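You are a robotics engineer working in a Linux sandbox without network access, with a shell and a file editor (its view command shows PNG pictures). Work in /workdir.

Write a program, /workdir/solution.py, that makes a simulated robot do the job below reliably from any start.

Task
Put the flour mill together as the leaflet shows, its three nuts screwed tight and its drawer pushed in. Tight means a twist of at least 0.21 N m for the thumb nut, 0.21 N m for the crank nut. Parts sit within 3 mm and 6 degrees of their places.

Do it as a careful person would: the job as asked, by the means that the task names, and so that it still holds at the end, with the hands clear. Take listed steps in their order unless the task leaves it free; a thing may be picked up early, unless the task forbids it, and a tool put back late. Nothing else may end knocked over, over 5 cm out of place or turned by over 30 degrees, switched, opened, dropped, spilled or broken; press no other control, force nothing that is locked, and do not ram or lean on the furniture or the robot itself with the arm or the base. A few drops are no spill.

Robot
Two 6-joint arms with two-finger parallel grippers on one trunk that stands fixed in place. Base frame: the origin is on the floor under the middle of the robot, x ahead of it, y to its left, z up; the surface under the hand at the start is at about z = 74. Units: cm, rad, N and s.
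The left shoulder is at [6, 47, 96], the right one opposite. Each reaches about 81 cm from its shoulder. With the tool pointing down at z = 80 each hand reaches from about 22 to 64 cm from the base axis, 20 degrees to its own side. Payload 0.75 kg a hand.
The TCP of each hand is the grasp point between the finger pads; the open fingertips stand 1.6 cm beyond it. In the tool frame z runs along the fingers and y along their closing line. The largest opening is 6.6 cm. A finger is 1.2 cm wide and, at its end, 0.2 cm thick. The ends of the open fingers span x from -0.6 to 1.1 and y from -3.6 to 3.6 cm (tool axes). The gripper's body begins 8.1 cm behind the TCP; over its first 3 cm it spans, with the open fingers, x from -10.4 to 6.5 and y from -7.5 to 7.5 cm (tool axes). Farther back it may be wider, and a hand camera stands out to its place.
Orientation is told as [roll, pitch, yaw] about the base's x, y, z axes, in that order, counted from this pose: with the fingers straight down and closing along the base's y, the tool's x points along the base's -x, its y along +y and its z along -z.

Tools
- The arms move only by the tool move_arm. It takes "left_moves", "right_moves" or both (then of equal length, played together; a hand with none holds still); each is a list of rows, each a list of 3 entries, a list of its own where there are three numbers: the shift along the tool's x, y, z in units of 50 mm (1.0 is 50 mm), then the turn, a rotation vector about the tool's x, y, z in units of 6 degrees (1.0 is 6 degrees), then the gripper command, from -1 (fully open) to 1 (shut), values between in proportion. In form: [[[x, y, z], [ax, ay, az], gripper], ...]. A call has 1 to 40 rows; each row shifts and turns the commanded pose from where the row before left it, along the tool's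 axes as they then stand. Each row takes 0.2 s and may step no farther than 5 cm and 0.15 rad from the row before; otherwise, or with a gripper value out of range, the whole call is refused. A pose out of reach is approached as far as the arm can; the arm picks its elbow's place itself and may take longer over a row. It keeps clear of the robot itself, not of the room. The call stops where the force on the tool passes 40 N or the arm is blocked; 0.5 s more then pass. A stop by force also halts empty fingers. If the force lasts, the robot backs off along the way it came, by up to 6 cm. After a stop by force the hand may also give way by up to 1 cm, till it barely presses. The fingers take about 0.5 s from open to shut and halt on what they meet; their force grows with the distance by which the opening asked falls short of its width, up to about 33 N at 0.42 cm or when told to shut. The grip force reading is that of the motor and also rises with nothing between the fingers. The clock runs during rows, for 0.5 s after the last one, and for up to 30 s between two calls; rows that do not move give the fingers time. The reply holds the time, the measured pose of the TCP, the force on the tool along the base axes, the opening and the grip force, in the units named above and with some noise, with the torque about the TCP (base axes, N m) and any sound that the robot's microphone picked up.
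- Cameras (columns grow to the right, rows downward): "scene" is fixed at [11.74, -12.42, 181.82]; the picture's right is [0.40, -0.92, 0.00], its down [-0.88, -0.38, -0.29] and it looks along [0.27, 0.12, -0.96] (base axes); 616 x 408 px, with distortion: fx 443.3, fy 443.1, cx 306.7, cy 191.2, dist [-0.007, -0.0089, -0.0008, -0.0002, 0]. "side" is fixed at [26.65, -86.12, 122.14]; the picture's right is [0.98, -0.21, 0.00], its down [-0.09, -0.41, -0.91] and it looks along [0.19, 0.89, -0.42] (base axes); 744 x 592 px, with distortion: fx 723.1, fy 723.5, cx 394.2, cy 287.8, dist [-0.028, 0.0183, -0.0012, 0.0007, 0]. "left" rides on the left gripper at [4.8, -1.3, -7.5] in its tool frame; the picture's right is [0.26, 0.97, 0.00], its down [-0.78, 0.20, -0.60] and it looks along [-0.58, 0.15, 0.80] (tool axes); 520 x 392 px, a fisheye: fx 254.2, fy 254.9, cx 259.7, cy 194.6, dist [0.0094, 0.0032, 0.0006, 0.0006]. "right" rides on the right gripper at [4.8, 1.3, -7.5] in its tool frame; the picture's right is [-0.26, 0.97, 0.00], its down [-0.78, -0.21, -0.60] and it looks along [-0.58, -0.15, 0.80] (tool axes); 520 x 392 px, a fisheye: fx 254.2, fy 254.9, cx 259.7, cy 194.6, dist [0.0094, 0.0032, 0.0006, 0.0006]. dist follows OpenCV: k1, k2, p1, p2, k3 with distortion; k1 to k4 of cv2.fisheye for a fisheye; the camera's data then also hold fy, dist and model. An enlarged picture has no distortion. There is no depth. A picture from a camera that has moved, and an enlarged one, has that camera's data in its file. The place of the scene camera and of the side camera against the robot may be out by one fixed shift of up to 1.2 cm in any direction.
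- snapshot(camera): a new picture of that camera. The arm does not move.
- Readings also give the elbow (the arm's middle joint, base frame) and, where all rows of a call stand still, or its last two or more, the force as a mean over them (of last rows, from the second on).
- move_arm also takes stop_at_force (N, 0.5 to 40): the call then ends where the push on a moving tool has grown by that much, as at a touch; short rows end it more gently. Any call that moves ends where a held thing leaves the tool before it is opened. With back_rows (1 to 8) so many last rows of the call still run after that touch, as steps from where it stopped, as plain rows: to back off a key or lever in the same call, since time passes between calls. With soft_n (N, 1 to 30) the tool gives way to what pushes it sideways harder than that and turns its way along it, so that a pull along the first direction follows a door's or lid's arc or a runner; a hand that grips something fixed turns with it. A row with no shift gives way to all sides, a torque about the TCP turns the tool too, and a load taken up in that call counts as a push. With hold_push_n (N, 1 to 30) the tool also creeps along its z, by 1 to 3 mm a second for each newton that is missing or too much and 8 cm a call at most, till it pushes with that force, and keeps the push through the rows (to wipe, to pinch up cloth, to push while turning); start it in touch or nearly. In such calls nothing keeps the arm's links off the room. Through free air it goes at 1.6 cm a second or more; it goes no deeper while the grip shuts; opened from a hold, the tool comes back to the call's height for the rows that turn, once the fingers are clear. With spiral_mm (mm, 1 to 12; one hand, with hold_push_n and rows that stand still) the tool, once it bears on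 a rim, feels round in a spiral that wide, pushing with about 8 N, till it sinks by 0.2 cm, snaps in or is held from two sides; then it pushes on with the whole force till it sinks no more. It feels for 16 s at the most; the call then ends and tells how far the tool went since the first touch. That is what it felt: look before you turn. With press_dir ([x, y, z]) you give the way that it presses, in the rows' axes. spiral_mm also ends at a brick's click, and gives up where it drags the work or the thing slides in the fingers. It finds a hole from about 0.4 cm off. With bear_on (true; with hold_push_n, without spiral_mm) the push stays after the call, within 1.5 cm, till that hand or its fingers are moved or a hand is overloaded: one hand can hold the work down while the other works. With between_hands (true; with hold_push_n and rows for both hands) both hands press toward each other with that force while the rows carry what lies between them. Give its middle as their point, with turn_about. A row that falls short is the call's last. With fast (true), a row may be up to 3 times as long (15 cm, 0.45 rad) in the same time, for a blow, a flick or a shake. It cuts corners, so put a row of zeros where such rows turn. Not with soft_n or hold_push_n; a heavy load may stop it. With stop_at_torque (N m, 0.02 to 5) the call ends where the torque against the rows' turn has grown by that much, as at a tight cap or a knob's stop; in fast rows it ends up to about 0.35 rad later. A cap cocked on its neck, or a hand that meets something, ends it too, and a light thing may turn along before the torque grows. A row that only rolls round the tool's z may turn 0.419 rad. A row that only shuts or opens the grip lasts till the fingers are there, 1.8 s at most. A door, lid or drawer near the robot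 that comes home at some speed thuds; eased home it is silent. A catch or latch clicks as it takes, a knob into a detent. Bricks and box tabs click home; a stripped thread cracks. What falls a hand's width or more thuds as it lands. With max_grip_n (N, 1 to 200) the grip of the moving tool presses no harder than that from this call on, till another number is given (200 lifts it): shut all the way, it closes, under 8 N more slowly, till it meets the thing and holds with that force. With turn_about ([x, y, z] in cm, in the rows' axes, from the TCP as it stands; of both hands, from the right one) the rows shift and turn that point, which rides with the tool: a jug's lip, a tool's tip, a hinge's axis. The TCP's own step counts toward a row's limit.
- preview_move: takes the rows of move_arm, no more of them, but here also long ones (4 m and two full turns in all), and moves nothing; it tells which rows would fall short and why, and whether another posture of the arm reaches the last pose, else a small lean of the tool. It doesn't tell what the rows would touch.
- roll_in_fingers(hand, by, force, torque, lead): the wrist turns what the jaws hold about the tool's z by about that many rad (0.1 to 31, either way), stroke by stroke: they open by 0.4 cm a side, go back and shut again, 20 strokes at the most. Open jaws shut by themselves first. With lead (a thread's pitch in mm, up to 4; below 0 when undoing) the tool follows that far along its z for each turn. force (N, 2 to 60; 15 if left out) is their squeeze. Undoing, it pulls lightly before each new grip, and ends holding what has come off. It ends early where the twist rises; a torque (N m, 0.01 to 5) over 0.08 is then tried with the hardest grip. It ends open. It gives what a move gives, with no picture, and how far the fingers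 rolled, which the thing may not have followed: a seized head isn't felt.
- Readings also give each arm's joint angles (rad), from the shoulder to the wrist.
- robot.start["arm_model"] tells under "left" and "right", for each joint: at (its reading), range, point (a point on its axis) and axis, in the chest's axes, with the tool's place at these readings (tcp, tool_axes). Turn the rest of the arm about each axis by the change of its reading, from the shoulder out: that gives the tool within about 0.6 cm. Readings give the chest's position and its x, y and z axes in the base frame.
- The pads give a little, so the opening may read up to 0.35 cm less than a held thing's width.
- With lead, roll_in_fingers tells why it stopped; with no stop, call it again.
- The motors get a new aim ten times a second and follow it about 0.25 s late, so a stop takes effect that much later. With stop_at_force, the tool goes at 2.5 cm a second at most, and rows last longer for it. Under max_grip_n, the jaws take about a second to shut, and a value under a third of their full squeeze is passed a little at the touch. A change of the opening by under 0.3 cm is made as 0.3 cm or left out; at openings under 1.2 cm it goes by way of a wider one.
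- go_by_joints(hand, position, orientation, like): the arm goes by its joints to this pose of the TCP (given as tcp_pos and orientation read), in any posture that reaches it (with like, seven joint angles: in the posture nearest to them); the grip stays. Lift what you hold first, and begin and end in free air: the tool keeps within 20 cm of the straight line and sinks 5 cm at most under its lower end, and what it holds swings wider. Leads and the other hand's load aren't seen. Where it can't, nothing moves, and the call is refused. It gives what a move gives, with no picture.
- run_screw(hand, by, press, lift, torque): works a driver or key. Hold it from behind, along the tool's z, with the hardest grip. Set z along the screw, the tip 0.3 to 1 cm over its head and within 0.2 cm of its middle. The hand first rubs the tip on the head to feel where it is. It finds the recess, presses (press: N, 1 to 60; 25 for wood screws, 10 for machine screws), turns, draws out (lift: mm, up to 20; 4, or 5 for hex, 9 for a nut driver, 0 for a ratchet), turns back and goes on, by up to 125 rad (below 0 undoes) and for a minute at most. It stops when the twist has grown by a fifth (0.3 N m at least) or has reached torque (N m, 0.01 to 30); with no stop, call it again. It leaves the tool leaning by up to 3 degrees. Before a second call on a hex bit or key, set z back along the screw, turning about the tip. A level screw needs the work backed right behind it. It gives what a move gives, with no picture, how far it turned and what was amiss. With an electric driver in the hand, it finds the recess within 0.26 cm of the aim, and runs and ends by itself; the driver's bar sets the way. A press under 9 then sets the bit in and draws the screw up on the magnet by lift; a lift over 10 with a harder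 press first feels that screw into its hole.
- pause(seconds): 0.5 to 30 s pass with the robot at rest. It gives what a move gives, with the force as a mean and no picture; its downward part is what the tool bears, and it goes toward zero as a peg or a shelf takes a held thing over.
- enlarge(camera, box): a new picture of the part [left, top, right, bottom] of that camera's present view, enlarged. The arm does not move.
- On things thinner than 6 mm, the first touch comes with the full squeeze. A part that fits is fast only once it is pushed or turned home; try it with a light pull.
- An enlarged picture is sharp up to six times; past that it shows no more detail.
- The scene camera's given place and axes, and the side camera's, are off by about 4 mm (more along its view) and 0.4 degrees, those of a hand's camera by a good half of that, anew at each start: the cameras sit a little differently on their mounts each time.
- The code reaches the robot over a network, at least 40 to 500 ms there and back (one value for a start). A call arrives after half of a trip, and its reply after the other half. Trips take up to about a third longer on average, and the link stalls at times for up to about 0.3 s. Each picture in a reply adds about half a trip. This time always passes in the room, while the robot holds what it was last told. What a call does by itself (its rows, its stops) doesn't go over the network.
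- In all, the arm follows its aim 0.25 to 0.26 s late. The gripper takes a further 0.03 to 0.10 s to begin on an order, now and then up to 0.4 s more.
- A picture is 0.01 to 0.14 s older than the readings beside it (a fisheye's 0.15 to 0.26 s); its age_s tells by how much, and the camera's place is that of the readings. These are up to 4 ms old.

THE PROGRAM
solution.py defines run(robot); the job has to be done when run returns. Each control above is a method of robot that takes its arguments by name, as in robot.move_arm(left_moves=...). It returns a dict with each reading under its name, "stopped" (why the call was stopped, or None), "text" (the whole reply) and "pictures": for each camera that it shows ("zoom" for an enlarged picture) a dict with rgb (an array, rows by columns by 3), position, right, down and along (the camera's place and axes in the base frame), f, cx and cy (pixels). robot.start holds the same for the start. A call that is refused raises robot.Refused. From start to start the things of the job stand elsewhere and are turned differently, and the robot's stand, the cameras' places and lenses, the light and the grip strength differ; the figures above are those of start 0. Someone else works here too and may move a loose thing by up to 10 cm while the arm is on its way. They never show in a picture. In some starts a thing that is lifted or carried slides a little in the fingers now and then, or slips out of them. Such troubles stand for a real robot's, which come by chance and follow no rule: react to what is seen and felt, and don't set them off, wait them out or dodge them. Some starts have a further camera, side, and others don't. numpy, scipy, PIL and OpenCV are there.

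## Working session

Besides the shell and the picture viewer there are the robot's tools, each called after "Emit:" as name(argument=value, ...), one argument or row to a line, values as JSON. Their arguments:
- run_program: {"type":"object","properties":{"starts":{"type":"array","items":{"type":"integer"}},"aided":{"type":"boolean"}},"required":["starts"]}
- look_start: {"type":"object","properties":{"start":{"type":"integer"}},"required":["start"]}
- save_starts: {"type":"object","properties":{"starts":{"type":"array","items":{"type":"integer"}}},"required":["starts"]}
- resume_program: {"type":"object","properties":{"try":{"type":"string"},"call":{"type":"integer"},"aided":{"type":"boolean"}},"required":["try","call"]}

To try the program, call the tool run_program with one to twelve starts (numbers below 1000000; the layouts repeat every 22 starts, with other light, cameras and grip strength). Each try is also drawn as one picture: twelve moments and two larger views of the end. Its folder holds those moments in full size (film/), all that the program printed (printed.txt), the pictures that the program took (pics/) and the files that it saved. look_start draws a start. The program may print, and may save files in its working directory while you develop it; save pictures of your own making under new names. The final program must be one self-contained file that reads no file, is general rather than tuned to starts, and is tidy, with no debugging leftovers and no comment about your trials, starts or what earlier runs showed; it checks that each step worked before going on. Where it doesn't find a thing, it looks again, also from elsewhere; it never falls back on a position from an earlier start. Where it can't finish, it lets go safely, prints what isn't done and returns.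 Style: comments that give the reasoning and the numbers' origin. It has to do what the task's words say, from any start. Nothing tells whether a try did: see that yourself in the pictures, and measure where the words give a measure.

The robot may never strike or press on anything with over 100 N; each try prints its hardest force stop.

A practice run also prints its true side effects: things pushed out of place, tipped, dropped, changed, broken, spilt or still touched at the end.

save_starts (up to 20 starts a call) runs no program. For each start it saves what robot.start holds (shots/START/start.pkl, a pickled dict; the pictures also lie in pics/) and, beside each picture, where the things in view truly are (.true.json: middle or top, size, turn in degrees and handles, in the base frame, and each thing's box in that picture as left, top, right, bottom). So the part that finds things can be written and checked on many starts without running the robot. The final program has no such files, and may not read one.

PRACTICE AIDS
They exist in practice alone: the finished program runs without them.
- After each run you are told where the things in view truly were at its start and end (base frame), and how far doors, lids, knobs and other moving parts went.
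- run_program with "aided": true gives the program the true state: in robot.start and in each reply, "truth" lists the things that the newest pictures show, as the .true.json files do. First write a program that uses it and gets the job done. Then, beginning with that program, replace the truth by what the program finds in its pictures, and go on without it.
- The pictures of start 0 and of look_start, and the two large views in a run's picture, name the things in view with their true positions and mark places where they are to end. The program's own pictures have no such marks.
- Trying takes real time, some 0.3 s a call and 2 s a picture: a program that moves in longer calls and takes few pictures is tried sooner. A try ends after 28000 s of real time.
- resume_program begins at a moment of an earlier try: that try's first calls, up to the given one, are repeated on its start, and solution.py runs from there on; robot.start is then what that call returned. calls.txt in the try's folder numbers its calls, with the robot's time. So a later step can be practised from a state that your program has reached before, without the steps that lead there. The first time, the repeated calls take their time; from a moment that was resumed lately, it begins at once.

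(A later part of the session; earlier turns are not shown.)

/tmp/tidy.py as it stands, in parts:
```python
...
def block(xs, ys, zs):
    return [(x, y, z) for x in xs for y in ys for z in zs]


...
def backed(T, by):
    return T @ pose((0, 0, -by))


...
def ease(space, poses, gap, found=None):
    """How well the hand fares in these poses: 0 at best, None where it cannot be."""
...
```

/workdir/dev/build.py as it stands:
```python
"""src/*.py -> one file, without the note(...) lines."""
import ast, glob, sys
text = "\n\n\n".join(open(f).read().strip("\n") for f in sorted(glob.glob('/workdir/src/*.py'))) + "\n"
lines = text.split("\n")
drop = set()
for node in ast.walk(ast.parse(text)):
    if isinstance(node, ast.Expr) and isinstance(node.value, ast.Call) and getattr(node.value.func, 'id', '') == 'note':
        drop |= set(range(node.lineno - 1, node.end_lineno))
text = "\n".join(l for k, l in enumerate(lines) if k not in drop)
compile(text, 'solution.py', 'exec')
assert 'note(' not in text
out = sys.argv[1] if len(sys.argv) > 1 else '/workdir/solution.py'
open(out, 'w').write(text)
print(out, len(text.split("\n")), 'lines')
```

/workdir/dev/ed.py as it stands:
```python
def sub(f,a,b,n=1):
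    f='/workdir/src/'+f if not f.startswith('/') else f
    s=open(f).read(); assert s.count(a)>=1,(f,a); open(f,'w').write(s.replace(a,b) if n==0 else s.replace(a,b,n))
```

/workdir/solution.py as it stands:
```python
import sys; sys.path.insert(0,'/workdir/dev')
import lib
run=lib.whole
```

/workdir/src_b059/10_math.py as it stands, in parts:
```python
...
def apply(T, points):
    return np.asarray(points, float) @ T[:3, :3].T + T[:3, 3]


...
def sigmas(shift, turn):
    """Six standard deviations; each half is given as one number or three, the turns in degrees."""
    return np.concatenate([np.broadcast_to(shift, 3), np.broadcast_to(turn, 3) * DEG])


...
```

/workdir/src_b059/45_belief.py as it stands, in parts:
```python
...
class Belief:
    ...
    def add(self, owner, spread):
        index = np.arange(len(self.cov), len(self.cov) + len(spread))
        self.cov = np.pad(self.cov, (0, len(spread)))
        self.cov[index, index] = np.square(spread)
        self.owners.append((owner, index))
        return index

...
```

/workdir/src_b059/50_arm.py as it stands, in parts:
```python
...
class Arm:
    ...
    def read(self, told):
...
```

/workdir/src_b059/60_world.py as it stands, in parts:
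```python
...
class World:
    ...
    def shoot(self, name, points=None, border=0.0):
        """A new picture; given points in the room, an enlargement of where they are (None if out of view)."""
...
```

View /workdir/pics/m.png

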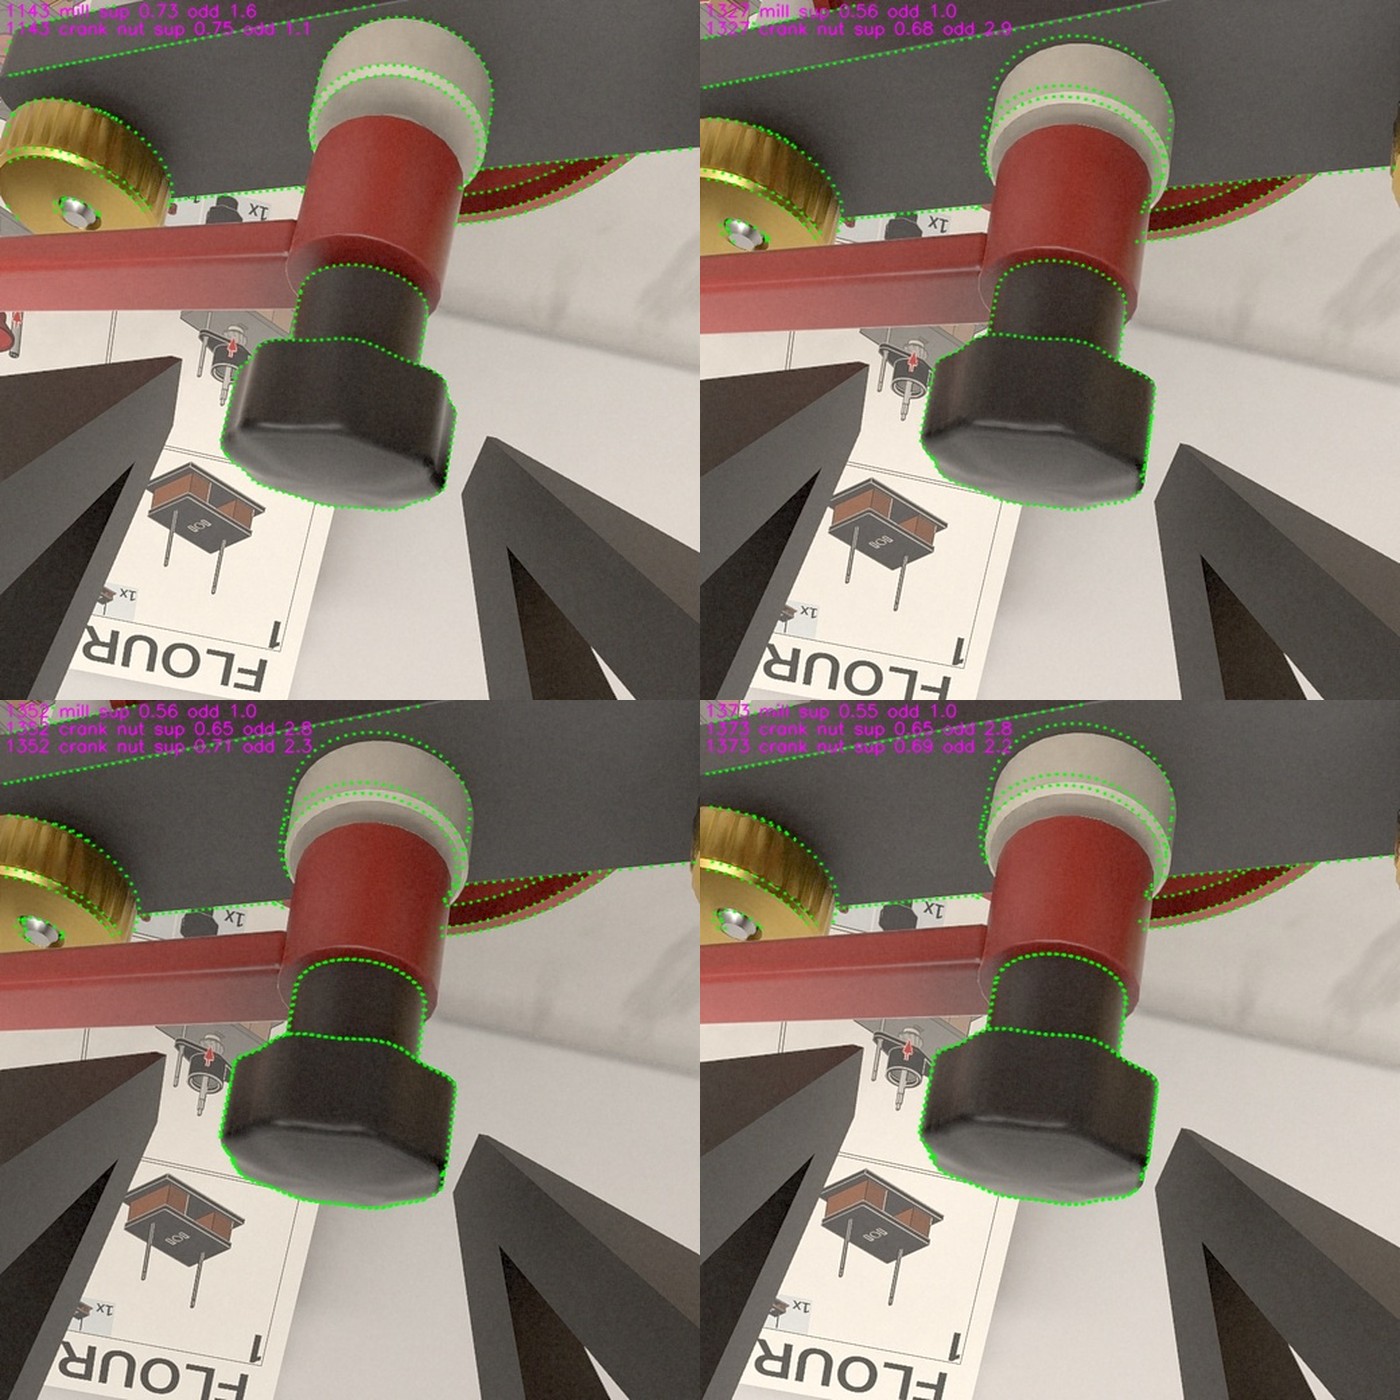

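```bash
cd /workdir; sed -n 40,90p dev/dry.py; ls src; ls /tmp/dry | head -30
```

```text
        if t.kind in ('housing','hopper','crank','drawer','thumb nut'):
            for _ in range(50):
                T=shifted(t.pose@pose(t.mesh.middle*(1,1,0))@flat(0,0,0,rng.uniform(0,6.28))@pose(-t.mesh.middle*(1,1,0)),np.r_[rng.uniform(-7,7,2),0]); p=apply(T,t.cloud)[:,:2]
                o=cKDTree(np.concatenate([apply(u.pose,u.cloud)[:,:2] for u in w.things if u is not t]))
                if p[:,0].min()>25.5 and o.query(p)[0].min()>1.5: t.reset(None,T,PUSHED[0]); break
lib.find_all=find; lib.TRIES=1; lib.get_bearings=lambda w:None; lib.orient=lambda w,a:None; World.see_together=lambda *a,**k:None
t0=[time.process_time()]
def note(*a):
    if a[0].strip().split()[0] in ('take','aside','base','swing','crank','#####'):
        if a[0]=='#####':
            os.makedirs('/tmp/dry',exist_ok=True)
            for arm in a[2].arms: arm.reply={k:v for k,v in arm.reply.items() if k!='pictures'}
            for c in a[2].cameras.values(): c.lens=None
            pickle.dump(a[2],open('/tmp/dry/%d_%s.pkl'%(W['seed'],a[1].replace(' ','_')),'wb')); a=(a[1],)
        print('  ',*[x.round(0) if isinstance(x,np.ndarray) else x for x in a],'(%.0fs)'%(time.process_time()-t0[0]),flush=True); t0[0]=time.process_time()
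lib.note=note
_W=World.__init__; ALL=list(STEPS); _prepare=lib.prepare; _place=lib.place_base
def get(seed,step):
    w=W['w']=pickle.load(open('/tmp/dry/%d_%s.pkl'%(seed,step),'rb')); W['seed']=seed; return w
def dry(seed,step=None):
    W['seed']=seed; r=Fake(pickle.load(open(f'/workdir/shots/{seed}/start.pkl','rb')))
    def init(s,r): _W(s,r); W['w']=s
    World.__init__=init; lib.World=World; lib.STEPS=ALL; lib.prepare=_prepare; lib.place_base=_place
    if step:
        w=get(seed,step); r=w.robot; lib.World=lambda r:w; lib.prepare=lib.place_base=lambda w:None
        lib.STEPS=ALL[[s.name.replace(' ','_') for s in ALL].index(step):]
    if os.environ.get('BASE'): lib.STEPS=[]; lib.turn_crank=lambda *a:None
    print('=== layout',seed)
    try: lib.run(r)
    except Exception: traceback.print_exc(file=sys.stdout)
    print('clock %.0f'%r.clock)
def why(arm,space,poses,gap):
    out=[]
    for T in poses:
        q=arm.angles_for(T)
        if q is None:
            q,b=unchain(shifted(T,-arm.shoulder)); return 'far%.1f'%b if b else 'j'+''.join(str(k) for k in np.flatnonzero((q<LEAST)|(q>MOST)))
    for k,T in enumerate(poses):
        q=arm.angles_for(T); r=space.hand_room(T,q,gap,most=2.0,low=1.0)
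        if r<0.45:
            h=np.concatenate([apply(T,arm.palm_cloud),apply(T,finger_cloud(round(gap,1)))]); d,i=space.tree.query(h)
            if off_shelf(h)<=r+1e-6: return 'shelf'
            if off_shelf(link_spine(arm,q))-LINK_RADIUS<=r+1e-6: return 'shelfL'
            p=space.tree.data[i[d.argmin()]]; return 'room%d(%d,%d,%d)'%(k,*p)
    return '%.1f'%ease(space,poses,gap)
def explain(w,thing,T=None,clear=LIFT,fold=None,every=1):
    T=thing.pose if T is None else T
    for arm in w.arms:
        space=Space(w,arm,without=(thing,w.other(arm))); c=collections.Counter()
        for hold,turn in itertools.product(holds_of(thing.kind),turns(fold or KINDS[thing.kind].fold)):
            hand=spun(T,turn)@hold.hand
10_math.py
20_mesh.py
30_vision.py
40_shapes.py
45_belief.py
50_arm.py
60_world.py
70_paths.py
75_parts.py
80_hands.py
81_find.py
82_plan.py
85_nuts.py
87_crank.py
88_base.py
90_job.py
0_bridge.pkl
0_burr_housing.pkl
0_cone_burr.pkl
0_crank.pkl
0_crank_nut.pkl
0_drawer.pkl
0_first_spacer.pkl
0_first_thumb_nut.pkl
0_hopper.pkl
0_lower_bushing.pkl
0_second_spacer.pkl
0_second_thumb_nut.pkl
0_spindle.pkl
0_upper_bushing.pkl
10_bridge.pkl
10_burr_housing.pkl
10_cone_burr.pkl
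10_crank.pkl
10_crank_nut.pkl
10_drawer.pkl
10_first_spacer.pkl
10_first_thumb_nut.pkl
10_hopper.pkl
10_lower_bushing.pkl
10_second_spacer.pkl
10_second_thumb_nut.pkl
10_spindle.pkl
10_upper_bushing.pkl
11_bridge.pkl
11_burr_housing.pkl
```

```bash
cd /workdir; grep -n "!!\|#####" runs/059_start136/log.txt | cut -c1-150; grep -n "!!\|#####" runs/059_start143/log.txt | cut -c1-150
```

```text
104:##### lower bushing clock 115.7 cpu 49
137:##### spindle clock 172.1 cpu 52
169:##### cone burr clock 213.1 cpu 59
220:##### burr housing clock 273.6 cpu 64
265:##### first spacer clock 325.4 cpu 68
305:##### second spacer clock 381.2 cpu 71
342:##### hopper clock 435.5 cpu 73
494:!! the hopper does not go on call 476 clock 634.7
676:!! the hopper does not go on call 653 clock 854.8
728:##### bridge clock 920.6 cpu 93
776:##### upper bushing clock 987.1 cpu 96
783:!! the bushing is not where it was call 757 clock 998.5
837:##### first thumb nut clock 1060.7 cpu 100
937:!! the left arm was stopped: stopped in row 5 (left hand): the held thing left the tool; the commanded pose is now the measured one call 993 clock
943:!! the left arm was stopped: stopped in row 3 (left hand): the held thing left the tool; the commanded pose is now the measured one call 1002 cloc
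947:!! the left arm was stopped: stopped in row 5 (left hand): the held thing left the tool; the commanded pose is now the measured one call 1010 cloc
951:##### second thumb nut clock 1405.7 cpu 110
1053:##### crank clock 1801.3 cpu 125
1111:##### crank nut clock 1901.7 cpu 133
1260:##### drawer clock 2352.5 cpu 159
1268:!! the right arm was stopped: stopped in row 5 (right hand): the held thing left the tool; the commanded pose is now the measured one call 1607 c
82:!! the left arm was stopped: stopped in row 5 (left hand): the arm was blocked; the commanded pose is now the measured one call 66 clock 123.5
172:##### lower bushing clock 214.9 cpu 85
239:##### spindle clock 295.9 cpu 91
366:!! the spindle does not go on call 358 clock 468.8
461:##### cone burr clock 583.8 cpu 104
542:##### burr housing clock 685.5 cpu 119
578:##### first spacer clock 736.8 cpu 122
649:##### second spacer clock 831.2 cpu 128
686:##### hopper clock 877.2 cpu 130
728:##### bridge clock 927.6 cpu 133
822:##### upper bushing clock 1093.0 cpu 155
885:##### first thumb nut clock 1188.3 cpu 162
991:##### second thumb nut clock 1539.1 cpu 174
1001:!! the right arm was stopped: stopped in row 6 (right hand): the held thing left the tool; the commanded pose is now the measured one call 1176 c
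1142:##### crank clock 1888.1 cpu 191
1177:##### crank nut clock 1932.4 cpu 195
1280:!! the crank nut binds above its seat call 1663 clock 2301.6
1309:##### drawer clock 2376.4 cpu 226
```

```bash
cd /workdir; export OMP_NUM_THREADS=1; sed -i "s/            pickle.dump(a\[2\],open('\/tmp\/dry\/%d_%s.pkl'%(W\['seed'\],a\[1\].replace(' ','_')),'wb')); a=(a\[1\],)/            a=(a[1],)/" dev/dry.py; (time python3 dev/dry.py 0) 2>&1 | tail -12; sed -n 342,420p runs/059_start136/log.txt | cut -c1-170
```

```text
      crank right 136 21 (20s)
      crank right 21 0 (1s)
      swing left [ 68.  35.   3. -30.] idle [0. 0. 0.] (1s)
A crank nut is tight: it stood a twist of 0.50 N m.
   drawer (0s)
     take drawer right (90,35 toll 0.0) -1.75 0 0 (0s)
The mill is put together.
clock 773

real	0m58.704s
user	0m58.420s
sys	0m0.072s
##### hopper clock 435.5 cpu 73
== saved 326 hopper clock 435.5
      route 2.0 True False 17 
  take hopper right (0,36 toll 0.0) -0.94 345 135
      route 2.0 True False 19 
   fit 332 mill      ri f 254 sup 0.52 odd 2.2 n  301 d [-0.6 -3.1 -1.9 -0.2 -0.1  0.2] 0.08s
   fit 332 drawer    ri f 254 sup 0.54 odd 1.6 n  171 d [-1.5 -0.4  0.8 -0.   0.1 -0.1] 0.01s
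   fit 332 hopper    ri f 254 sup 0.53 odd 1.1 n  567 d [ 0.   0.1  0.2 -0.1  0.   0. ] 0.02s
   fit 332 thumb nut ri f 254 sup 0.37 odd 0.4 n  176 d [ 0.  0.  0.  0.  0. -0.] 0.01s
   fit 333 hopper    ri f 578 sup 0.76 odd 2.8 n  828 d [ 0.   0.4 -0.2  0.1 -0.1  0.1] 0.03s
   fit 336 hopper    ri f 573 sup 0.73 odd 0.7 n  779 d [-0.3 -0.1 -0.1 -0.   0.   0. ] 0.06s
   fit 342 hopper    ri f 477 sup 0.71 odd 3.2 n  677 d [ 1.8  0.6  2.2 -2.8 -3.  -0.3] 0.06s
      route 2.0 True False 12 level
   fit 345 mill      ri f 254 sup 0.58 odd 2.3 n  559 d [ 3.3  2.5 -0.3  0.2 -0.2 -0.2] 0.08s
   fit 345 thumb nut ri f 254 sup 0.33 odd 2.0 n   75 d [ 1.8  0.9  0.1  0.1 -0.1 -0.3] 0.01s
   fit 345 thumb nut ri f 254 sup 0.39 odd 1.0 n   75 d [ 3.   1.4  0.   0.  -0.   0. ] 0.01s
   fit 346 hopper    ri f 513 sup 0.67 odd 0.7 n  675 d [-0.1 -0.1 -0.1 -0.1  0.1  0.2] 0.06s
   fit 346 mill      ri f 513 sup 0.62 odd 3.6 n  232 d [-0.2 -0.3  0.   0.2  0.1  0.4] 0.03s
   fit 346 spindle   ri f 513 sup 0.64 odd 3.1 n  155 d [ 0.5  0.   0.9  0.1 -0.3 -0. ] 0.01s
  gate 10.6
   fit 349 hopper    ri f 522 sup 0.68 odd 0.3 n  677 d [ 0.  -0.  -0.  -0.1  0.  -0. ] 0.07s
   fit 349 mill      ri f 522 sup 0.59 odd 1.5 n  267 d [0.4 0.  0.3 0.  0.  0. ] 0.03s
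   fit 349 spindle   ri f 522 sup 0.59 odd 0.9 n  103 d [ 0.1  0.1  0.1  0.  -0.   0. ] 0.01s
      sink 10.64 -> 10.34 push 0 [-0.01  0.11  9.21] [-0.65  1.38  0.  ] [9.1, 13.2, 0.9]
  gate 0.68
      sink 9.21 -> 7.71 push 0 [-0.08  0.14  8.39] [ 0.38 -0.45  0.27] [9.8, 14.7, 1.2]
      sink 8.39 -> 6.89 push 0 [0.09 0.02 7.7 ] [ 0.46 -0.75 -0.2 ] [0.5, 0.6, 2.5]
      sink 7.70 -> 6.20 push 0 [-0.07 -0.06  6.47] [ 0.2  -0.18 -0.29] [-7.9, -10.4, -3.1]
      sink 6.47 -> 4.97 push 0 [0.12 0.04 5.58] [ 0.29 -0.74 -0.06] [1.7, 1.3, 1.8]
      sink 5.58 -> 4.08 push 0 [ 0.21 -0.02  4.83] [ 0.29 -0.68 -0.07] [-1.0, 0.0, 1.7]
      sink 4.83 -> 3.33 push 0 [0.17 0.03 3.95] [ 0.52 -0.67 -0.12] [1.5, 2.1, 1.5]
      sink 3.95 -> 2.45 push 0 [0.21 0.12 3.24] [ 0.77 -0.94 -0.19] [1.1, 1.4, 2.2]
      sink 3.24 -> 1.74 push 0 [0.15 0.14 2.36] [ 0.54 -0.71  0.26] [1.5, 2.4, 1.8]
      sink 2.36 -> 1.43 push 0 [ 0.22 -0.03  2.26] [ 0.43 -0.84 -0.3 ] [-6.1, -7.7, -1.0]
      sink 2.26 -> 1.43 push 2 [0.03 0.14 1.98] [ 0.69 -0.25 -0.12] [-0.4, -1.3, 0.7]
      sink 1.98 -> 1.43 push 2 [0.01 0.07 1.66] [ 0.4  -0.04 -0.16] [-0.1, 0.3, 0.1]
   fit 363 hopper    ri f 523 sup 0.67 odd 0.5 n  565 d [-0.  -0.1  0.1 -0.1 -0.1  0. ] 0.09s
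   fit 363 mill      ri f 523 sup 0.53 odd 2.3 n  193 d [ 0.1 -0.9 -0.  -0.2  0.1 -0.2] 0.07s
   fit 363 spindle   ri f 523 sup 0.50 odd 2.1 n  204 d [ 0.2  0.2  0.5  0.1  0.  -0.1] 0.03s
      over [0.12 0.05 1.74] [-0.27  0.56  0.19]
      over [0.16 0.06 1.74] [-0.26  0.44  0.19]
      sink 1.74 -> 1.44 push 0 [0.12 0.05 1.61] [-0.27  0.56  0.2 ] [2.3, 4.3, 2.0]
      sink 1.61 -> 1.31 push 0 [0.09 0.06 1.57] [-0.28  0.62  0.32] [2.6, 4.6, 1.1]
      sink 1.57 -> 1.27 push 2 [-0.06  0.02  1.45] [ 0.58  0.06 -0.32] [9.4, 12.4, -1.3]
      sink 1.45 -> 1.15 push 2 [0.02 0.02 1.55] [ 0.41 -0.16 -0.1 ] [-4.2, -6.4, 0.2]
      wiggle [-0.23 -0.01  1.4 ] [ 0.55  0.64 -0.31]
   blocked at 1.3951777100707545
   fit 374 hopper    ri f 501 sup 0.67 odd 0.5 n  621 d [-0.  -0.1  0.  -0.1  0.  -0. ] 0.08s
   fit 374 mill      ri f 501 sup 0.44 odd 1.0 n  256 d [ 0.2  0.1  0.1  0.  -0.1 -0.1] 0.07s
   fit 374 spindle   ri f 501 sup 0.54 odd 1.2 n  191 d [0.1 0.1 0.2 0.1 0.  0.1] 0.02s
      over [ 0.06 -0.05  2.4 ] [ 0.3  -0.21 -0.07]
      over [ 0.25 -0.01  2.71] [ 0.42 -0.45 -0.21]
      sink 2.71 -> 2.41 push 0 [ 0.2  -0.03  2.61] [ 0.29 -0.22 -0.21] [3.9, 5.8, 0.1]
      sink 2.61 -> 2.31 push 0 [ 0.12 -0.06  2.42] [ 0.17 -0.05 -0.2 ] [4.5, 5.4, 1.0]
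      sink 2.42 -> 2.12 push 0 [ 0.15 -0.04  2.46] [ 0.18 -0.17 -0.2 ] [-5.9, -8.7, -1.9]
      sink 2.46 -> 2.16 push 2 [-0.04 -0.    2.18] [ 0.28  0.13 -0.  ] [10.0, 13.0, -1.6]
      sink 2.18 -> 1.88 push 0 [0.13 0.12 2.36] [ 0.59 -0.32 -0.07] [3.3, 5.4, -0.2]
      sink 2.36 -> 2.06 push 2 [-0.05 -0.07  2.24] [ 0.17  0.06 -0.17] [-1.4, -2.0, 0.1]
      sink 2.24 -> 1.94 push 2 [-0.19 -0.16  1.88] [-0.01  0.51 -0.39] [-4.7, -7.7, -0.2]
      sink 1.88 -> 1.58 push 0 [0.18 0.07 2.08] [-0.04  0.63 -0.21] [-8.2, -11.6, -1.7]
      sink 2.08 -> 1.78 push 2 [ 0.01 -0.01  1.95] [ 0.28  0.12 -0.28] [9.7, 13.3, -0.9]
      sink 1.95 -> 1.65 push 2 [-0.    0.16  1.75] [ 0.4  -0.03  0.08] [2.1, 2.0, 0.7]
      sink 1.75 -> 1.45 push 2 [-0.13  0.08  1.38] [ 0.27  0.36 -0.13] [-5.8, -8.8, -1.9]
      sink 1.38 -> 1.08 push 0 [0.15 0.14 1.78] [ 0.13  0.58 -0.08] [-8.0, -10.8, -1.5]
      sink 1.78 -> 1.48 push 2 [-0.08 -0.02  1.76] [ 0.5   0.08 -0.15] [8.7, 12.9, -1.6]
      wiggle [-0.12 -0.01  1.62] [ 0.55  0.47 -0.49]
   blocked at 1.6228838422960479
   fit 394 hopper    ri f 511 sup 0.67 odd 0.5 n  620 d [ 0.  -0.1  0.  -0.1  0.  -0.1] 0.08s
   fit 394 mill      ri f 511 sup 0.49 odd 1.4 n  245 d [ 0.6  0.1  0.2 -0.1 -0.  -0. ] 0.07s
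   fit 394 spindle   ri f 511 sup 0.51 odd 1.3 n  195 d [0.1 0.1 0.2 0.1 0.  0.1] 0.03s
      over [0.24 0.06 3.07] [ 0.03 -0.24  0.04]
      over [ 0.05 -0.03  2.72] [-0.04  0.1   0.07]
      sink 2.72 -> 2.42 push 0 [0.1  0.06 2.54] [ 0.03 -0.18  0.19] [3.3, 5.4, 0.4]
      sink 2.54 -> 2.24 push 0 [0.09 0.06 2.53] [ 0.14 -0.12  0.14] [-2.4, -3.2, -0.6]
      sink 2.53 -> 2.23 push 2 [-0.07 -0.01  2.16] [ 0.37  0.22 -0.34] [1.8, 3.7, 1.1]
      sink 2.16 -> 1.86 push 0 [0.14 0.05 2.48] [ 0.24  0.33 -0.39] [-8.3, -10.3, -2.4]
      sink 2.48 -> 2.18 push 2 [-0.04 -0.02  2.28] [ 0.42  0.28 -0.47] [10.2, 13.8, -1.6]
      sink 2.28 -> 1.98 push 2 [-0.09  0.01  2.23] [ 0.2   0.05 -0.18] [2.4, 2.4, 2.0]
      wiggle [-0.15 -0.05  2.08] [ 0.42  0.33 -0.5 ]
```

```bash
cd /workdir; sed -n 676,728p runs/059_start136/log.txt | cut -c1-170; sed -n 930,950p runs/059_start136/log.txt | cut -c1-170
```

```text
!! the hopper does not go on call 653 clock 854.8
hopper: the hopper does not go on; trying again
   fit 656 hopper    ri f 296 sup 0.61 odd 0.6 n  574 d [-0.  0. -0. -0.  0. -0.] 0.07s
      route 2.0 True False 1 level
   fit 660 mill      ri f 254 sup 0.58 odd 1.4 n  555 d [ 0.1  1.2 -0.1  0.1  0.  -0. ] 0.07s
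   fit 660 thumb nut ri f 254 sup 0.34 odd 1.1 n   77 d [-0.7  0.  -0.  -0.   0.   0.1] 0.01s
   fit 661 hopper    ri f 501 sup 0.67 odd 1.0 n  681 d [-0.1  0.  -0.1 -0.   0.2  0. ] 0.07s
   fit 661 mill      ri f 501 sup 0.61 odd 3.6 n  244 d [-0.1 -0.5 -0.6  0.   0.   0.2] 0.03s
   fit 661 mill      ri f 501 sup 0.66 odd 0.7 n  240 d [ 0.5 -0.8  0.3  0.   0.   0.3] 0.04s
   fit 661 spindle   ri f 501 sup 0.59 odd 1.8 n  160 d [ 0.1  0.   0.4 -0.  -0.2  0. ] 0.02s
  gate 10.6
      sink 11.72 -> 11.35 push 0 [ 0.03 -0.06 11.43] [ 0.17 -0.14 -0.13] [8.8, 12.3, 1.4]
   fit 665 hopper    ri f 517 sup 0.67 odd 0.2 n  685 d [-0. -0. -0. -0.  0.  0.] 0.08s
   fit 665 mill      ri f 517 sup 0.69 odd 0.9 n  238 d [ 0.2 -0.2  0.3 -0.   0.  -0. ] 0.03s
   fit 665 spindle   ri f 517 sup 0.56 odd 0.3 n  115 d [ 0.  0.  0. -0. -0.  0.] 0.01s
      over [ 0.01  0.08 10.3 ] [0.12 0.04 0.29]
  gate 0.68
      sink 10.30 -> 8.80 push 0 [-0.04  0.02  8.64] [0.05 0.14 0.14] [11.5, 15.3, 1.2]
      sink 8.64 -> 7.14 push 0 [-0.12 -0.03  6.78] [-0.18  0.19  0.16] [2.5, 2.6, 2.6]
      sink 6.78 -> 5.28 push 0 [-0.05  0.02  5.28] [ 0.07  0.02 -0.02] [0.3, 0.3, 2.1]
      sink 5.28 -> 3.78 push 0 [-0.01  0.07  3.85] [ 0.03 -0.09  0.07] [0.7, 2.0, 1.6]
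      sink 3.85 -> 2.35 push 0 [-0.02  0.07  2.43] [0.09 0.04 0.15] [0.1, 1.5, 2.9]
      sink 2.43 -> 1.43 push 0 [-0.08  0.02  1.5 ] [ 0.11  0.03 -0.19] [1.1, 1.1, 2.8]
   fit 674 hopper    ri f 514 sup 0.66 odd 0.3 n  566 d [-0.1  0.  -0.   0.   0.  -0. ] 0.09s
   fit 674 mill      ri f 514 sup 0.51 odd 2.0 n  182 d [ 0.5 -0.3  0.6  0.   0.  -0.2] 0.08s
   fit 674 spindle   ri f 514 sup 0.50 odd 1.7 n  204 d [-0.1  0.1 -0.3 -0.  -0.1 -0.1] 0.03s
      over [-0.12  0.03  0.95] [-0.05  0.33  0.29]
      sink 0.95 -> 0.65 push 0 [-0.    0.11  0.91] [0.07 0.05 0.41] [0.4, -0.8, 1.5]
      sink 0.91 -> 0.61 push 2 [0.09 0.07 0.7 ] [ 0.   -0.48  0.02] [4.5, 5.9, 8.8]
      sink 0.70 -> 0.40 push 2 [0.05 0.09 0.67] [-0.01 -0.36  0.13] [-5.3, -6.8, 0.4]
      wiggle [-0.14  0.04  0.7 ] [ 0.38  0.04 -0.48]
   blocked at 0.7000989810193943
   fit 683 hopper    ri f 520 sup 0.68 odd 1.8 n  552 d [ 0.1 -0.   0.3  0.  -0.3  0. ] 0.09s
   fit 683 mill      ri f 520 sup 0.53 odd 1.5 n  176 d [ 0.4  0.1  0.1  0.1 -0.  -0.1] 0.08s
   fit 683 spindle   ri f 520 sup 0.50 odd 2.0 n  204 d [-0.1  0.1 -0.3 -0.  -0.1 -0.1] 0.03s
      over [-0.12 -0.    0.88] [-0.05 -0.02  0.05]
      sink 0.88 -> 0.58 push 0 [0.12 0.12 0.67] [ 0.33 -0.67  0.34] [5.4, 7.4, 3.5]
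      sink 0.67 -> 0.37 push 0 [0.12 0.12 0.65] [ 0.33 -0.67  0.34] [0.9, 2.1, 2.7]
      sink 0.65 -> 0.35 push 2 [0.06 0.06 0.65] [ 0.32 -0.46 -0.06] [-3.3, -6.7, -0.4]
      wiggle [-0.14  0.13  0.7 ] [ 0.17  0.2  -0.35]
   blocked at 0.6991066087180542
   fit 692 hopper    ri f 521 sup 0.67 odd 1.1 n  558 d [-0.   0.2  0.1  0.2 -0.   0. ] 0.09s
   fit 692 mill      ri f 521 sup 0.53 odd 1.7 n  191 d [-0.4  0.5 -0.2  0.   0.   0. ] 0.08s
   fit 692 spindle   ri f 521 sup 0.51 odd 1.2 n  204 d [ 0.  -0.   0.1  0.   0.   0. ] 0.03s
      over [-0.09  0.09  0.78] [ 0.4  -0.55 -0.09]
      sink 0.78 -> 0.48 push 0 [0.03 0.13 0.7 ] [ 0.65 -0.94 -0.14] [5.1, 5.1, 0.6]
      sink 0.70 -> 0.40 push 2 [0.02 0.07 0.63] [ 0.33 -0.27 -0.22] [-5.8, -7.9, 1.4]
      wiggle [-0.09 -0.04  0.31] [ 0.31  0.14 -0.25]
   seat [ 0.06 -0.06 -0.  ] [0.06 0.25 0.08]
   fit 701 mill      ri f 616 sup 0.61 odd 1.6 n  179 d [-0.4 -0.5  0.1 -0.1  0.1  0. ] 0.13s
   fit 701 hopper    ri f 616 sup 0.72 odd 0.7 n  651 d [-0.6  0.6 -0.1  0.3 -0.2  0.1] 0.09s
   check hopper 0.0 0.01 -0.02 0.3 135
##### bridge clock 920.6 cpu 93
   stroke h 0.04 gap 2.52 twist 0.01 tight 0.00
   stroke h 0.03 gap 2.52 twist 0.01 tight 0.00
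   stroke h 0.02 gap 2.52 twist 0.13 tight 0.00
   fit 988 mill      le f 588 sup 0.58 odd 0.5 n  331 d [ 0.1  0.2  0.1 -0.  -0.  -0. ] 0.09s
   fit 988 thumb nut le f 588 sup 0.64 odd 1.3 n  226 d [ 0.  -0.1  0.2  0.1  0.2 -0.7] 0.03s
   stroke h 0.02 gap 2.52 twist 0.30 tight 0.40
   stroke h 0.01 gap 2.50 twist 0.01 tight 0.40
!! the left arm was stopped: stopped in row 5 (left hand): the held thing left the tool; the commanded pose is now the measured one call 993 clock 1374.8
   fit 997 mill      le f 597 sup 0.57 odd 0.9 n  325 d [-0.7 -0.   0.1 -0.1  0.   0.1] 0.09s
   fit 997 thumb nut le f 597 sup 0.53 odd 4.4 n  221 d [ 0.1  0.5 -0.1  0.1  0.2 -7. ] 0.03s
   fit 997 thumb nut le f 597 sup 0.65 odd 4.7 n  221 d [ 0.5  0.2  0.1  0.1  0.3 -0. ] 0.03s
   stroke h 0.00 gap 2.52 twist 0.09 tight 0.65
   stroke h 0.00 gap 1.73 twist -0.02 tight 0.65
!! the left arm was stopped: stopped in row 3 (left hand): the held thing left the tool; the commanded pose is now the measured one call 1002 clock 1388.4
   fit 1006 mill      le f 598 sup 0.59 odd 1.7 n  327 d [-1.3  0.   0.3 -0.   0.1  0.4] 0.09s
   fit 1006 thumb nut le f 598 sup 0.66 odd 2.4 n  224 d [ 0.1  0.1  0.   0.1  0.2 -1.1] 0.03s
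   stroke h 0.00 gap 2.45 twist 0.07 tight 0.90
!! the left arm was stopped: stopped in row 5 (left hand): the held thing left the tool; the commanded pose is now the measured one call 1010 clock 1401.5
   fit 1014 mill      le f 686 sup 0.60 odd 3.2 n  354 d [-2.4 -1.7  0.2 -0.2  0.1  0.7] 0.16s
   fit 1014 thumb nut le f 686 sup 0.69 odd 4.5 n  233 d [ 0.3 -0.6  0.1  0.  -0.  -5.2] 0.03s
A thumb nut is tight: it stood a twist of 0.30 N m.
```

```bash
cd /workdir; python3 dev/ovm.py 059_start136 988 997 1006 1014; sed -n 985,1014p runs/059_start136/calls.txt | cut -c1-200; grep -n "swing" runs/059_start136/log.txt; grep -n "thumb nut" src/75_parts.py
```

```text
985 1361.9 s move_arm
986 1365.5 s move_arm
987 1366.7 s pause
988 1366.8 s enlarge
989 1368.4 s move_arm
990 1370.1 s move_arm
991 1371.8 s move_arm
992 1373.9 s move_arm
993 1374.8 s go_by_joints
994 1376.0 s move_arm
995 1379.9 s move_arm
996 1381.1 s pause
997 1381.2 s enlarge
998 1382.8 s move_arm
999 1384.5 s move_arm
1000 1386.1 s move_arm
1001 1387.6 s move_arm
1002 1388.4 s go_by_joints
1003 1389.6 s move_arm
1004 1393.6 s move_arm
1005 1394.7 s pause
1006 1394.9 s enlarge
1007 1396.5 s move_arm
1008 1398.2 s move_arm
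1009 1400.4 s move_arm
1010 1401.5 s go_by_joints
1011 1402.7 s move_arm
1012 1404.5 s move_arm
1013 1405.7 s pause
1014 1405.8 s enlarge
871:   swing left [105.  70.  35.   0.] idle [-0.01  0.08  0.08]
980:   swing right [202.5 170.  137.5 105. ] idle [0.   0.07 0.08]
1166:   swing left [82.5 52.5 22.5 -7.5] idle [0.01 0.06 0.12]
64:    "thumb nut": Kind(thumb_nut_mesh, ROUND, pinches((0.05, 0, 0.42), 2.7, (35, 42, 25, 15), (0,)),
```

View /workdir/pics/m.png

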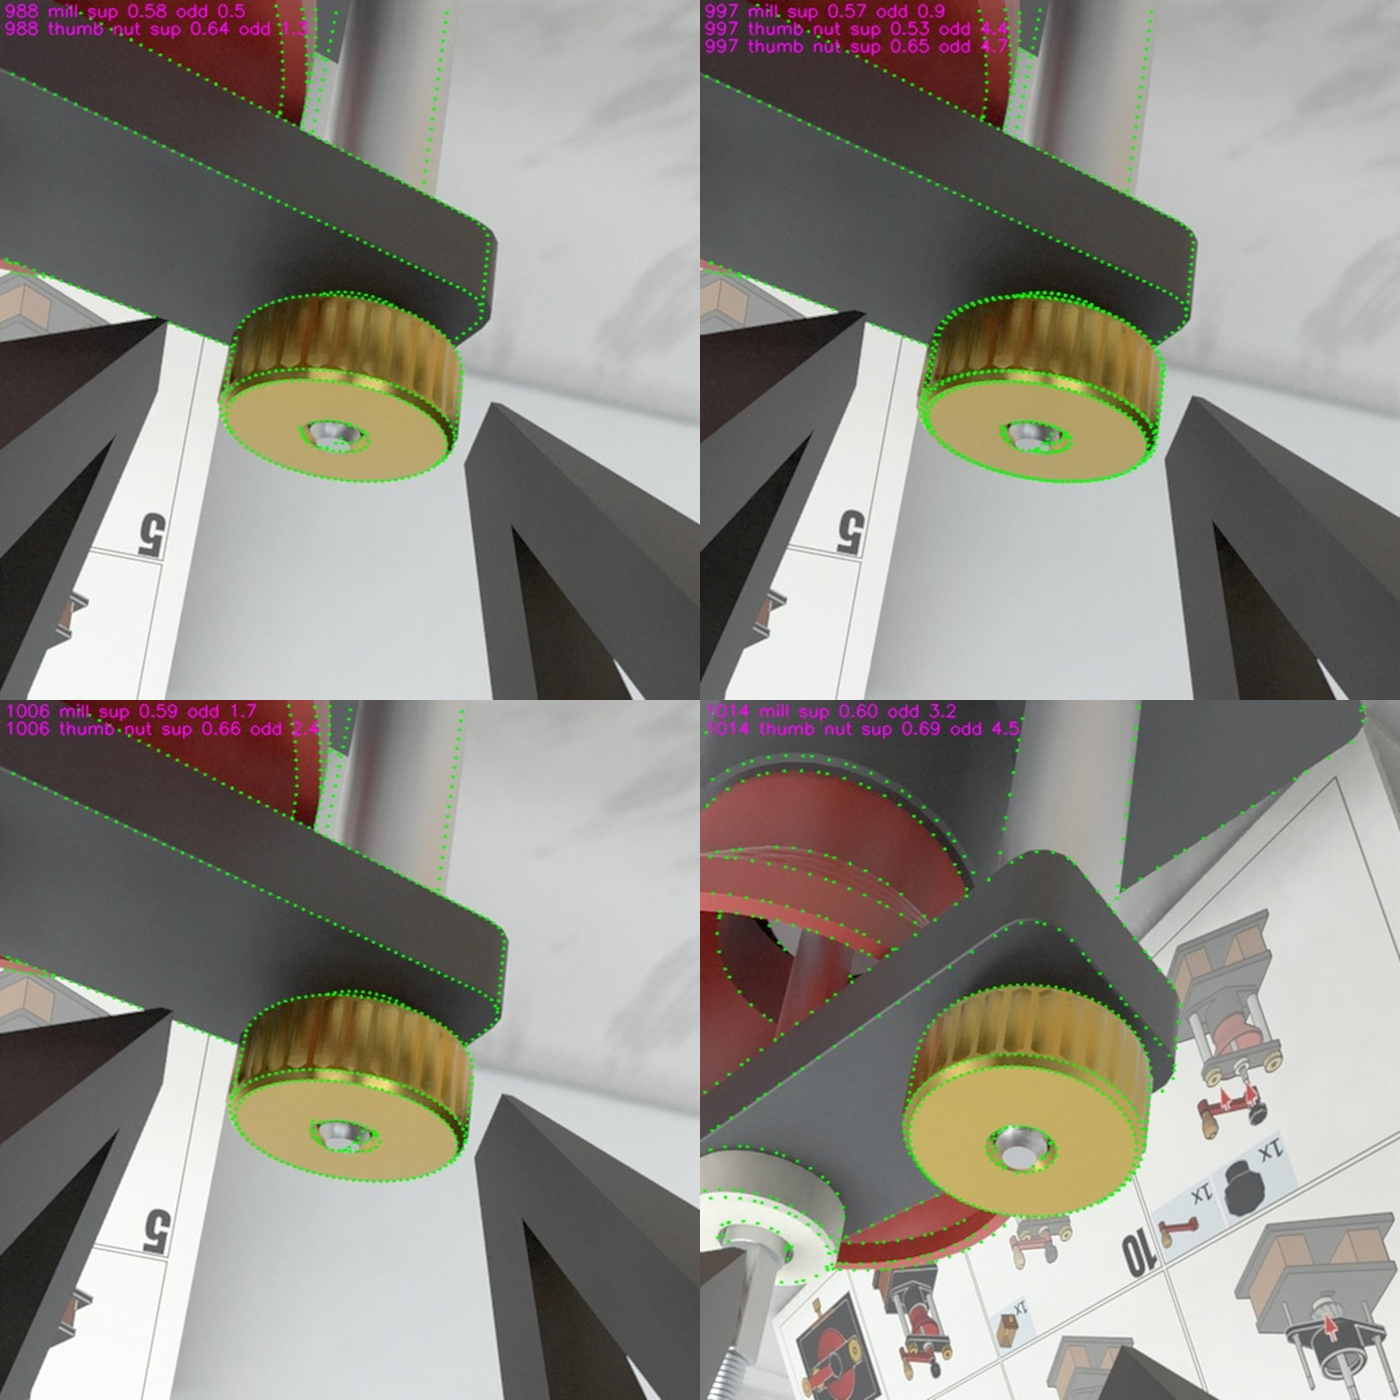

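```bash
cd /workdir; export OMP_NUM_THREADS=1; rm -rf src_b060; cp -r src src_b060; python3 dev/build.py; wc solution.py; python3 -c "import solution; print('ok')"; python3 -m pyflakes solution.py 2>&1 | head; grep -n -i "note(\|open(\|pickle\|truth\|trial\|earlier run\|start [0-9]\|layout\|debug\|/workdir\|import " solution.py | head -40; sed -n 1,45p solution.py; awk 'length>130' solution.py | wc -l
```

```text
/workdir/solution.py 3197 lines
  3196  19227 151889 solution.py
ok
python3.13: No module named pyflakes
1:import collections
2:import contextlib
3:import copy
4:import functools
5:import itertools
6:import math
8:import cv2
9:import numpy as np
10:from scipy.spatial import ConvexHull, cKDTree
1004:            trials = best + reach * LATTICE
1005:            aims = self.aim + trials @ by_shift.T
1007:            cost = np.square(((ends - before) @ J.T - way) @ weights).sum(1) + 0.002 * np.square(trials - way).sum(1)
1008:            best, expected = trials[cost.argmin()], ends[cost.argmin()]
1044:        trial, turned = in_picture(picture, T @ twist(root @ (a * modes[0] + b * modes[1])), points, directions)
1045:        trial += pixels.mean(0) - trial.mean(0)
1046:        scores, steps = slide_scores(picture, trial[few], turned[few], reach, shrink)
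1050:            best = scores.max(), trial + grid.reshape(-1, 2)[scores.argmax()]
1741:    def is_open(self, *heights):
3010:                                           or not self.way.is_open(self.step.low, gate + self.step.lead)):
3032:        if not self.way.is_open(self.step.low, gate + 1.0):
import collections
import contextlib
import copy
import functools
import itertools
import math

import cv2
import numpy as np
from scipy.spatial import ConvexHull, cKDTree

# ---------------------------------------------------------------------------
# Poses: 4 x 4 matrices, in cm and rad
# ---------------------------------------------------------------------------

DEG = math.pi / 180
UP = np.array([0.0, 0.0, 1.0])
FINGERS_DOWN = np.diag([-1.0, 1.0, -1.0])  # the tool's axes at roll = pitch = yaw = 0
TABLE = 74.0                               # the table top's height, from the task


def norm(v):
    return float(np.linalg.norm(v))


def unit(v):
    v = np.asarray(v, float)
    return v / np.maximum(np.linalg.norm(v, axis=-1, keepdims=True), 1e-12)


def wrap(angle, period=2 * math.pi):
    return (angle + period / 2) % period - period / 2


def rot(vector):
    return cv2.Rodrigues(np.asarray(vector, float))[0]


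def rot_vector(R):
    sine = np.array([R[2, 1] - R[1, 2], R[0, 2] - R[2, 0], R[1, 0] - R[0, 1]]) / 2
    cosine = (R[0, 0] + R[1, 1] + R[2, 2] - 1) / 2
    if cosine < -0.9:
        return cv2.Rodrigues(np.ascontiguousarray(R[:3, :3]))[0].ravel()
    size = norm(sine)
    return sine if size < 1e-9 else sine * (math.atan2(size, cosine) / size)
2
```

```bash
cd /workdir; cat dev/build.py; grep -n "setNumThreads" src/*.py; awk 'length>125 {print FILENAME": "FNR": "length}' solution.py; python3 - <<'EOF'
import ast,builtins,symtable
src=open('/workdir/solution.py').read()
import solution
t=symtable.symtable(src,'s','exec')
used=set()
def walk(t):
    for s in t.get_symbols():
        if s.is_referenced() and (s.is_global() or t.get_type()=='module'):
            used.add(s.get_name())
            if not hasattr(solution,s.get_name()) and not hasattr(builtins,s.get_name()): print('undefined',s.get_name(),t.get_name())
    for c in t.get_children(): walk(c)
walk(t)
print('unused',[n for n in vars(solution) if n not in used and not n.startswith('__')])
tree=ast.parse(src); attrs={n.attr for n in ast.walk(tree) if isinstance(n,ast.Attribute) and isinstance(n.ctx,ast.Load)}
for c in tree.body:
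    if isinstance(c,ast.ClassDef):
        print(c.name,[f.name for f in c.body if isinstance(f,ast.FunctionDef) and f.name not in attrs and not f.name.startswith('__')],end='; ')
EOF
grep -n "fell\b\|not_at\|first_view\|\.changes\b\|oriented =\|misses =" src/45_belief.py src/60_world.py src/50_arm.py | head -20
```

```text
"""src/*.py -> one file, without the note(...) lines."""
import ast, glob, sys
text = "\n\n\n".join(open(f).read().strip("\n") for f in sorted(glob.glob('/workdir/src/*.py'))) + "\n"
lines = text.split("\n")
drop = set()
for node in ast.walk(ast.parse(text)):
    if isinstance(node, ast.Expr) and isinstance(node.value, ast.Call) and getattr(node.value.func, 'id', '') == 'note':
        drop |= set(range(node.lineno - 1, node.end_lineno))
text = "\n".join(l for k, l in enumerate(lines) if k not in drop)
compile(text, 'solution.py', 'exec')
assert 'note(' not in text
out = sys.argv[1] if len(sys.argv) > 1 else '/workdir/solution.py'
open(out, 'w').write(text)
print(out, len(text.split("\n")), 'lines')
solution.py: 1260: 131
solution.py: 1386: 127
solution.py: 1594: 126
solution.py: 2060: 127
solution.py: 2832: 131
undefined v top
undefined x top
undefined hold top
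unused ['ON_TABLE', 'run']
Trouble []; NoWay []; Mesh []; Picture []; Belief []; Frame []; Arm []; Thing []; Camera []; World []; Space []; Hold []; Way []; Search []; Spanner []; Fitting []; src/60_world.py:87:        self.fell = False         # so it may lie on any side
src/60_world.py:88:        self.not_at = []          # poses at which a close look has not found it
src/60_world.py:115:        self.first_view = self.changes = None     # the scene camera's first picture, and what has changed in it
src/50_arm.py:119:        self.oriented = False             # whether its camera has shown the bulk of its hidden error
src/50_arm.py:120:        self.misses = 0                   # close looks in a row that did not find their thing
src/50_arm.py:149:        self.oriented, self.misses = False, 0
```

```bash
cd /workdir; grep -n "ON_TABLE" src/*.py dev/*.py | head; for n in 1260 1386 1594 2060 2832; do sed -n "${n}p" solution.py; done; grep -n "^# [A-Z]" solution.py | awk -F: 'NR<400' | head -0; grep -n -A1 "^# -----" solution.py | grep -v "# -----\|^--\|-$" | cut -c1-120
```

```text
src/60_world.py:103:ON_TABLE = sigmas((0.02, 0.02, 0.01), (0.05, 0.05, 0.1))
            picture = self.shoot(arm.side, apply(arm.pose, block((-1, 1.3), (-opening / 2 - 0.7, opening / 2 + 0.7), (-1.5, 1.6))))
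            middle = [q for a, b in zip(stops, stops[1:]) for q in joint_line(a, b, least / 2)]     # slowly where it is narrow
            if worth is not None and space.hand_room(poses[1], angles[1][1], hold.width, low=1.0) > 0.45:     # also when shut
                colour = blend(*[np.append(likeness(colours_at(picture, apply(there, points)), self.white, colour), 0.3).mean()
        worth = None if strain > strength else ease(space, [backed(hands[-1], 3.0), backed(hands[0], HOVER), *hands], hold.opening)
13-# Poses: 4 x 4 matrices, in cm and rad
143-# Meshes: what a thing hides, and which of its edges a camera can see
260-# Pictures: finding a mesh's edges in them
453-# Shapes. The sizes (cm) were measured in enlarged pictures of the kit and of
615-# Belief: one Kalman filter over the poses of parts and cameras and over the
706-# An arm. Its angles here are: waist (azimuth), upper arm (from the vertical),
1020-# Seeing: fitting the shapes to pictures, and keeping track of everything
1270-# Keeping clear
1414-# The parts, and how they are held
1600-# Taking a part, and putting it in its place
1845-# Finding things: their outlines and colours are slid over a picture, and the
2270-# Which arm, and which hold
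2465-# Nuts. The hand cannot stand upright over the mill, which is too far away for
2602-# The crank by its knob, and the drawer's last push
2753-# Moving the base. It is too heavy to lift, but slides when led by a stud.
2932-# The job
```

```bash
cd /workdir/dev; export OMP_NUM_THREADS=1; sed -n 100,106p ../src/60_world.py; python3 - <<'EOF'
from ed import sub
import re
sub('60_world.py','''ON_TABLE = sigmas((0.02, 0.02, 0.01), (0.05, 0.05, 0.1))
''','')
sub('60_world.py','''            picture = self.shoot(arm.side, apply(arm.pose, block((-1, 1.3), (-opening / 2 - 0.7, opening / 2 + 0.7), (-1.5, 1.6))))
''','''            tips = block((-1, 1.3), (-opening / 2 - 0.7, opening / 2 + 0.7), (-1.5, 1.6))
            picture = self.shoot(arm.side, apply(arm.pose, tips))
''')
sub('88_base.py','''        worth = None if strain > strength else ease(space, [backed(hands[-1], 3.0), backed(hands[0], HOVER), *hands], hold.opening)
''','''        poses = [backed(hands[-1], 3.0), backed(hands[0], HOVER), *hands]
        worth = None if strain > strength else ease(space, poses, hold.opening)
''')
sub('10_math.py','''import collections
''','''"""Puts the flour mill together, in the order of its leaflet.

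The arms' readings are out by millimetres and degrees, and the parts fit to less than one millimetre.
So every part has a shape that is fitted to the edges in the pictures, and one filter ties these fits to the
errors of arms and cameras. The base is first slid to where both hands can work on it. Each part is then
taken, sighted in the hand together with the mill, lowered by feel, and looked at once it is in its place.
A step that fails raises Trouble; the program then frees the hands, looks again and repeats the step.
"""
import collections
''')
sub('10_math.py','''from scipy.spatial import ConvexHull, cKDTree
''','''from scipy.spatial import ConvexHull, cKDTree

cv2.setNumThreads(1)     # the room's clock runs by processor time, which more threads only add to
''')
EOF
cd ..; sed -n 98,106p src/60_world.py; grep -n -B8 -A6 "poses = \[backed(hands\[-1\]" src/88_base.py; grep -n -B6 -A6 "tips = block" src/60_world.py
```

```text
            super().__init__(belief, None, self.lens.told, sigmas((0.6, 0.6, 0.9), 0.45))


ON_TABLE = sigmas((0.02, 0.02, 0.01), (0.05, 0.05, 0.1))


class World:
            super().__init__(belief, arm, self.told, sigmas((0.16, 0.16, 0.3), 0.25))
        else:
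            super().__init__(belief, None, self.lens.told, sigmas((0.6, 0.6, 0.9), 0.45))




class World:
    def __init__(self, robot):
73-
74-def stud_hold(room, start, move, strength):
75-    """The best (ease, arm, hold) to make this move from this pose of the base, or None."""
76-    plans = []
77-    for (arm, space), hold in itertools.product(room.items(), move.holds):
78-        hands = [start @ T @ hold.hand for T in move.poses]
79-        strain = max(abs(np.cross(hands[k][:3, 3] - arm.shoulder, (start @ move.poses[k])[:3, :3] @ move.force)[2]) / 100
80-                     for k in (0, -1))
81:        poses = [backed(hands[-1], 3.0), backed(hands[0], HOVER), *hands]
82-        worth = None if strain > strength else ease(space, poses, hold.opening)
83-        if worth is not None and worth > -2.5:
84-            plans.append((worth - hold.toll, arm, hold))
85-    return max(plans, key=lambda plan: plan[0], default=None)
86-
87-
235-
236-    def set_camera(self, arm):
237-        """Learn how the hand's camera sits on its mount from where it sees the fingers."""
238-        camera = self.cameras[arm.side]
239-        for opening in (WIDEST, 3.0):
240-            arm.grip(opening)
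241:            tips = block((-1, 1.3), (-opening / 2 - 0.7, opening / 2 + 0.7), (-1.5, 1.6))
242-            picture = self.shoot(arm.side, apply(arm.pose, tips))
243-            T = inverse(camera.local)
244-            J = np.zeros((6, len(self.belief.cov)))
245-            J[:, camera.index] = -adjoint(camera.local)
246-            match = fit(picture, finger_mesh(round(arm.gap, 2), -2.5), T, J @ self.belief.cov @ J.T, None)
247-            if match and match.support > 0.3:
```

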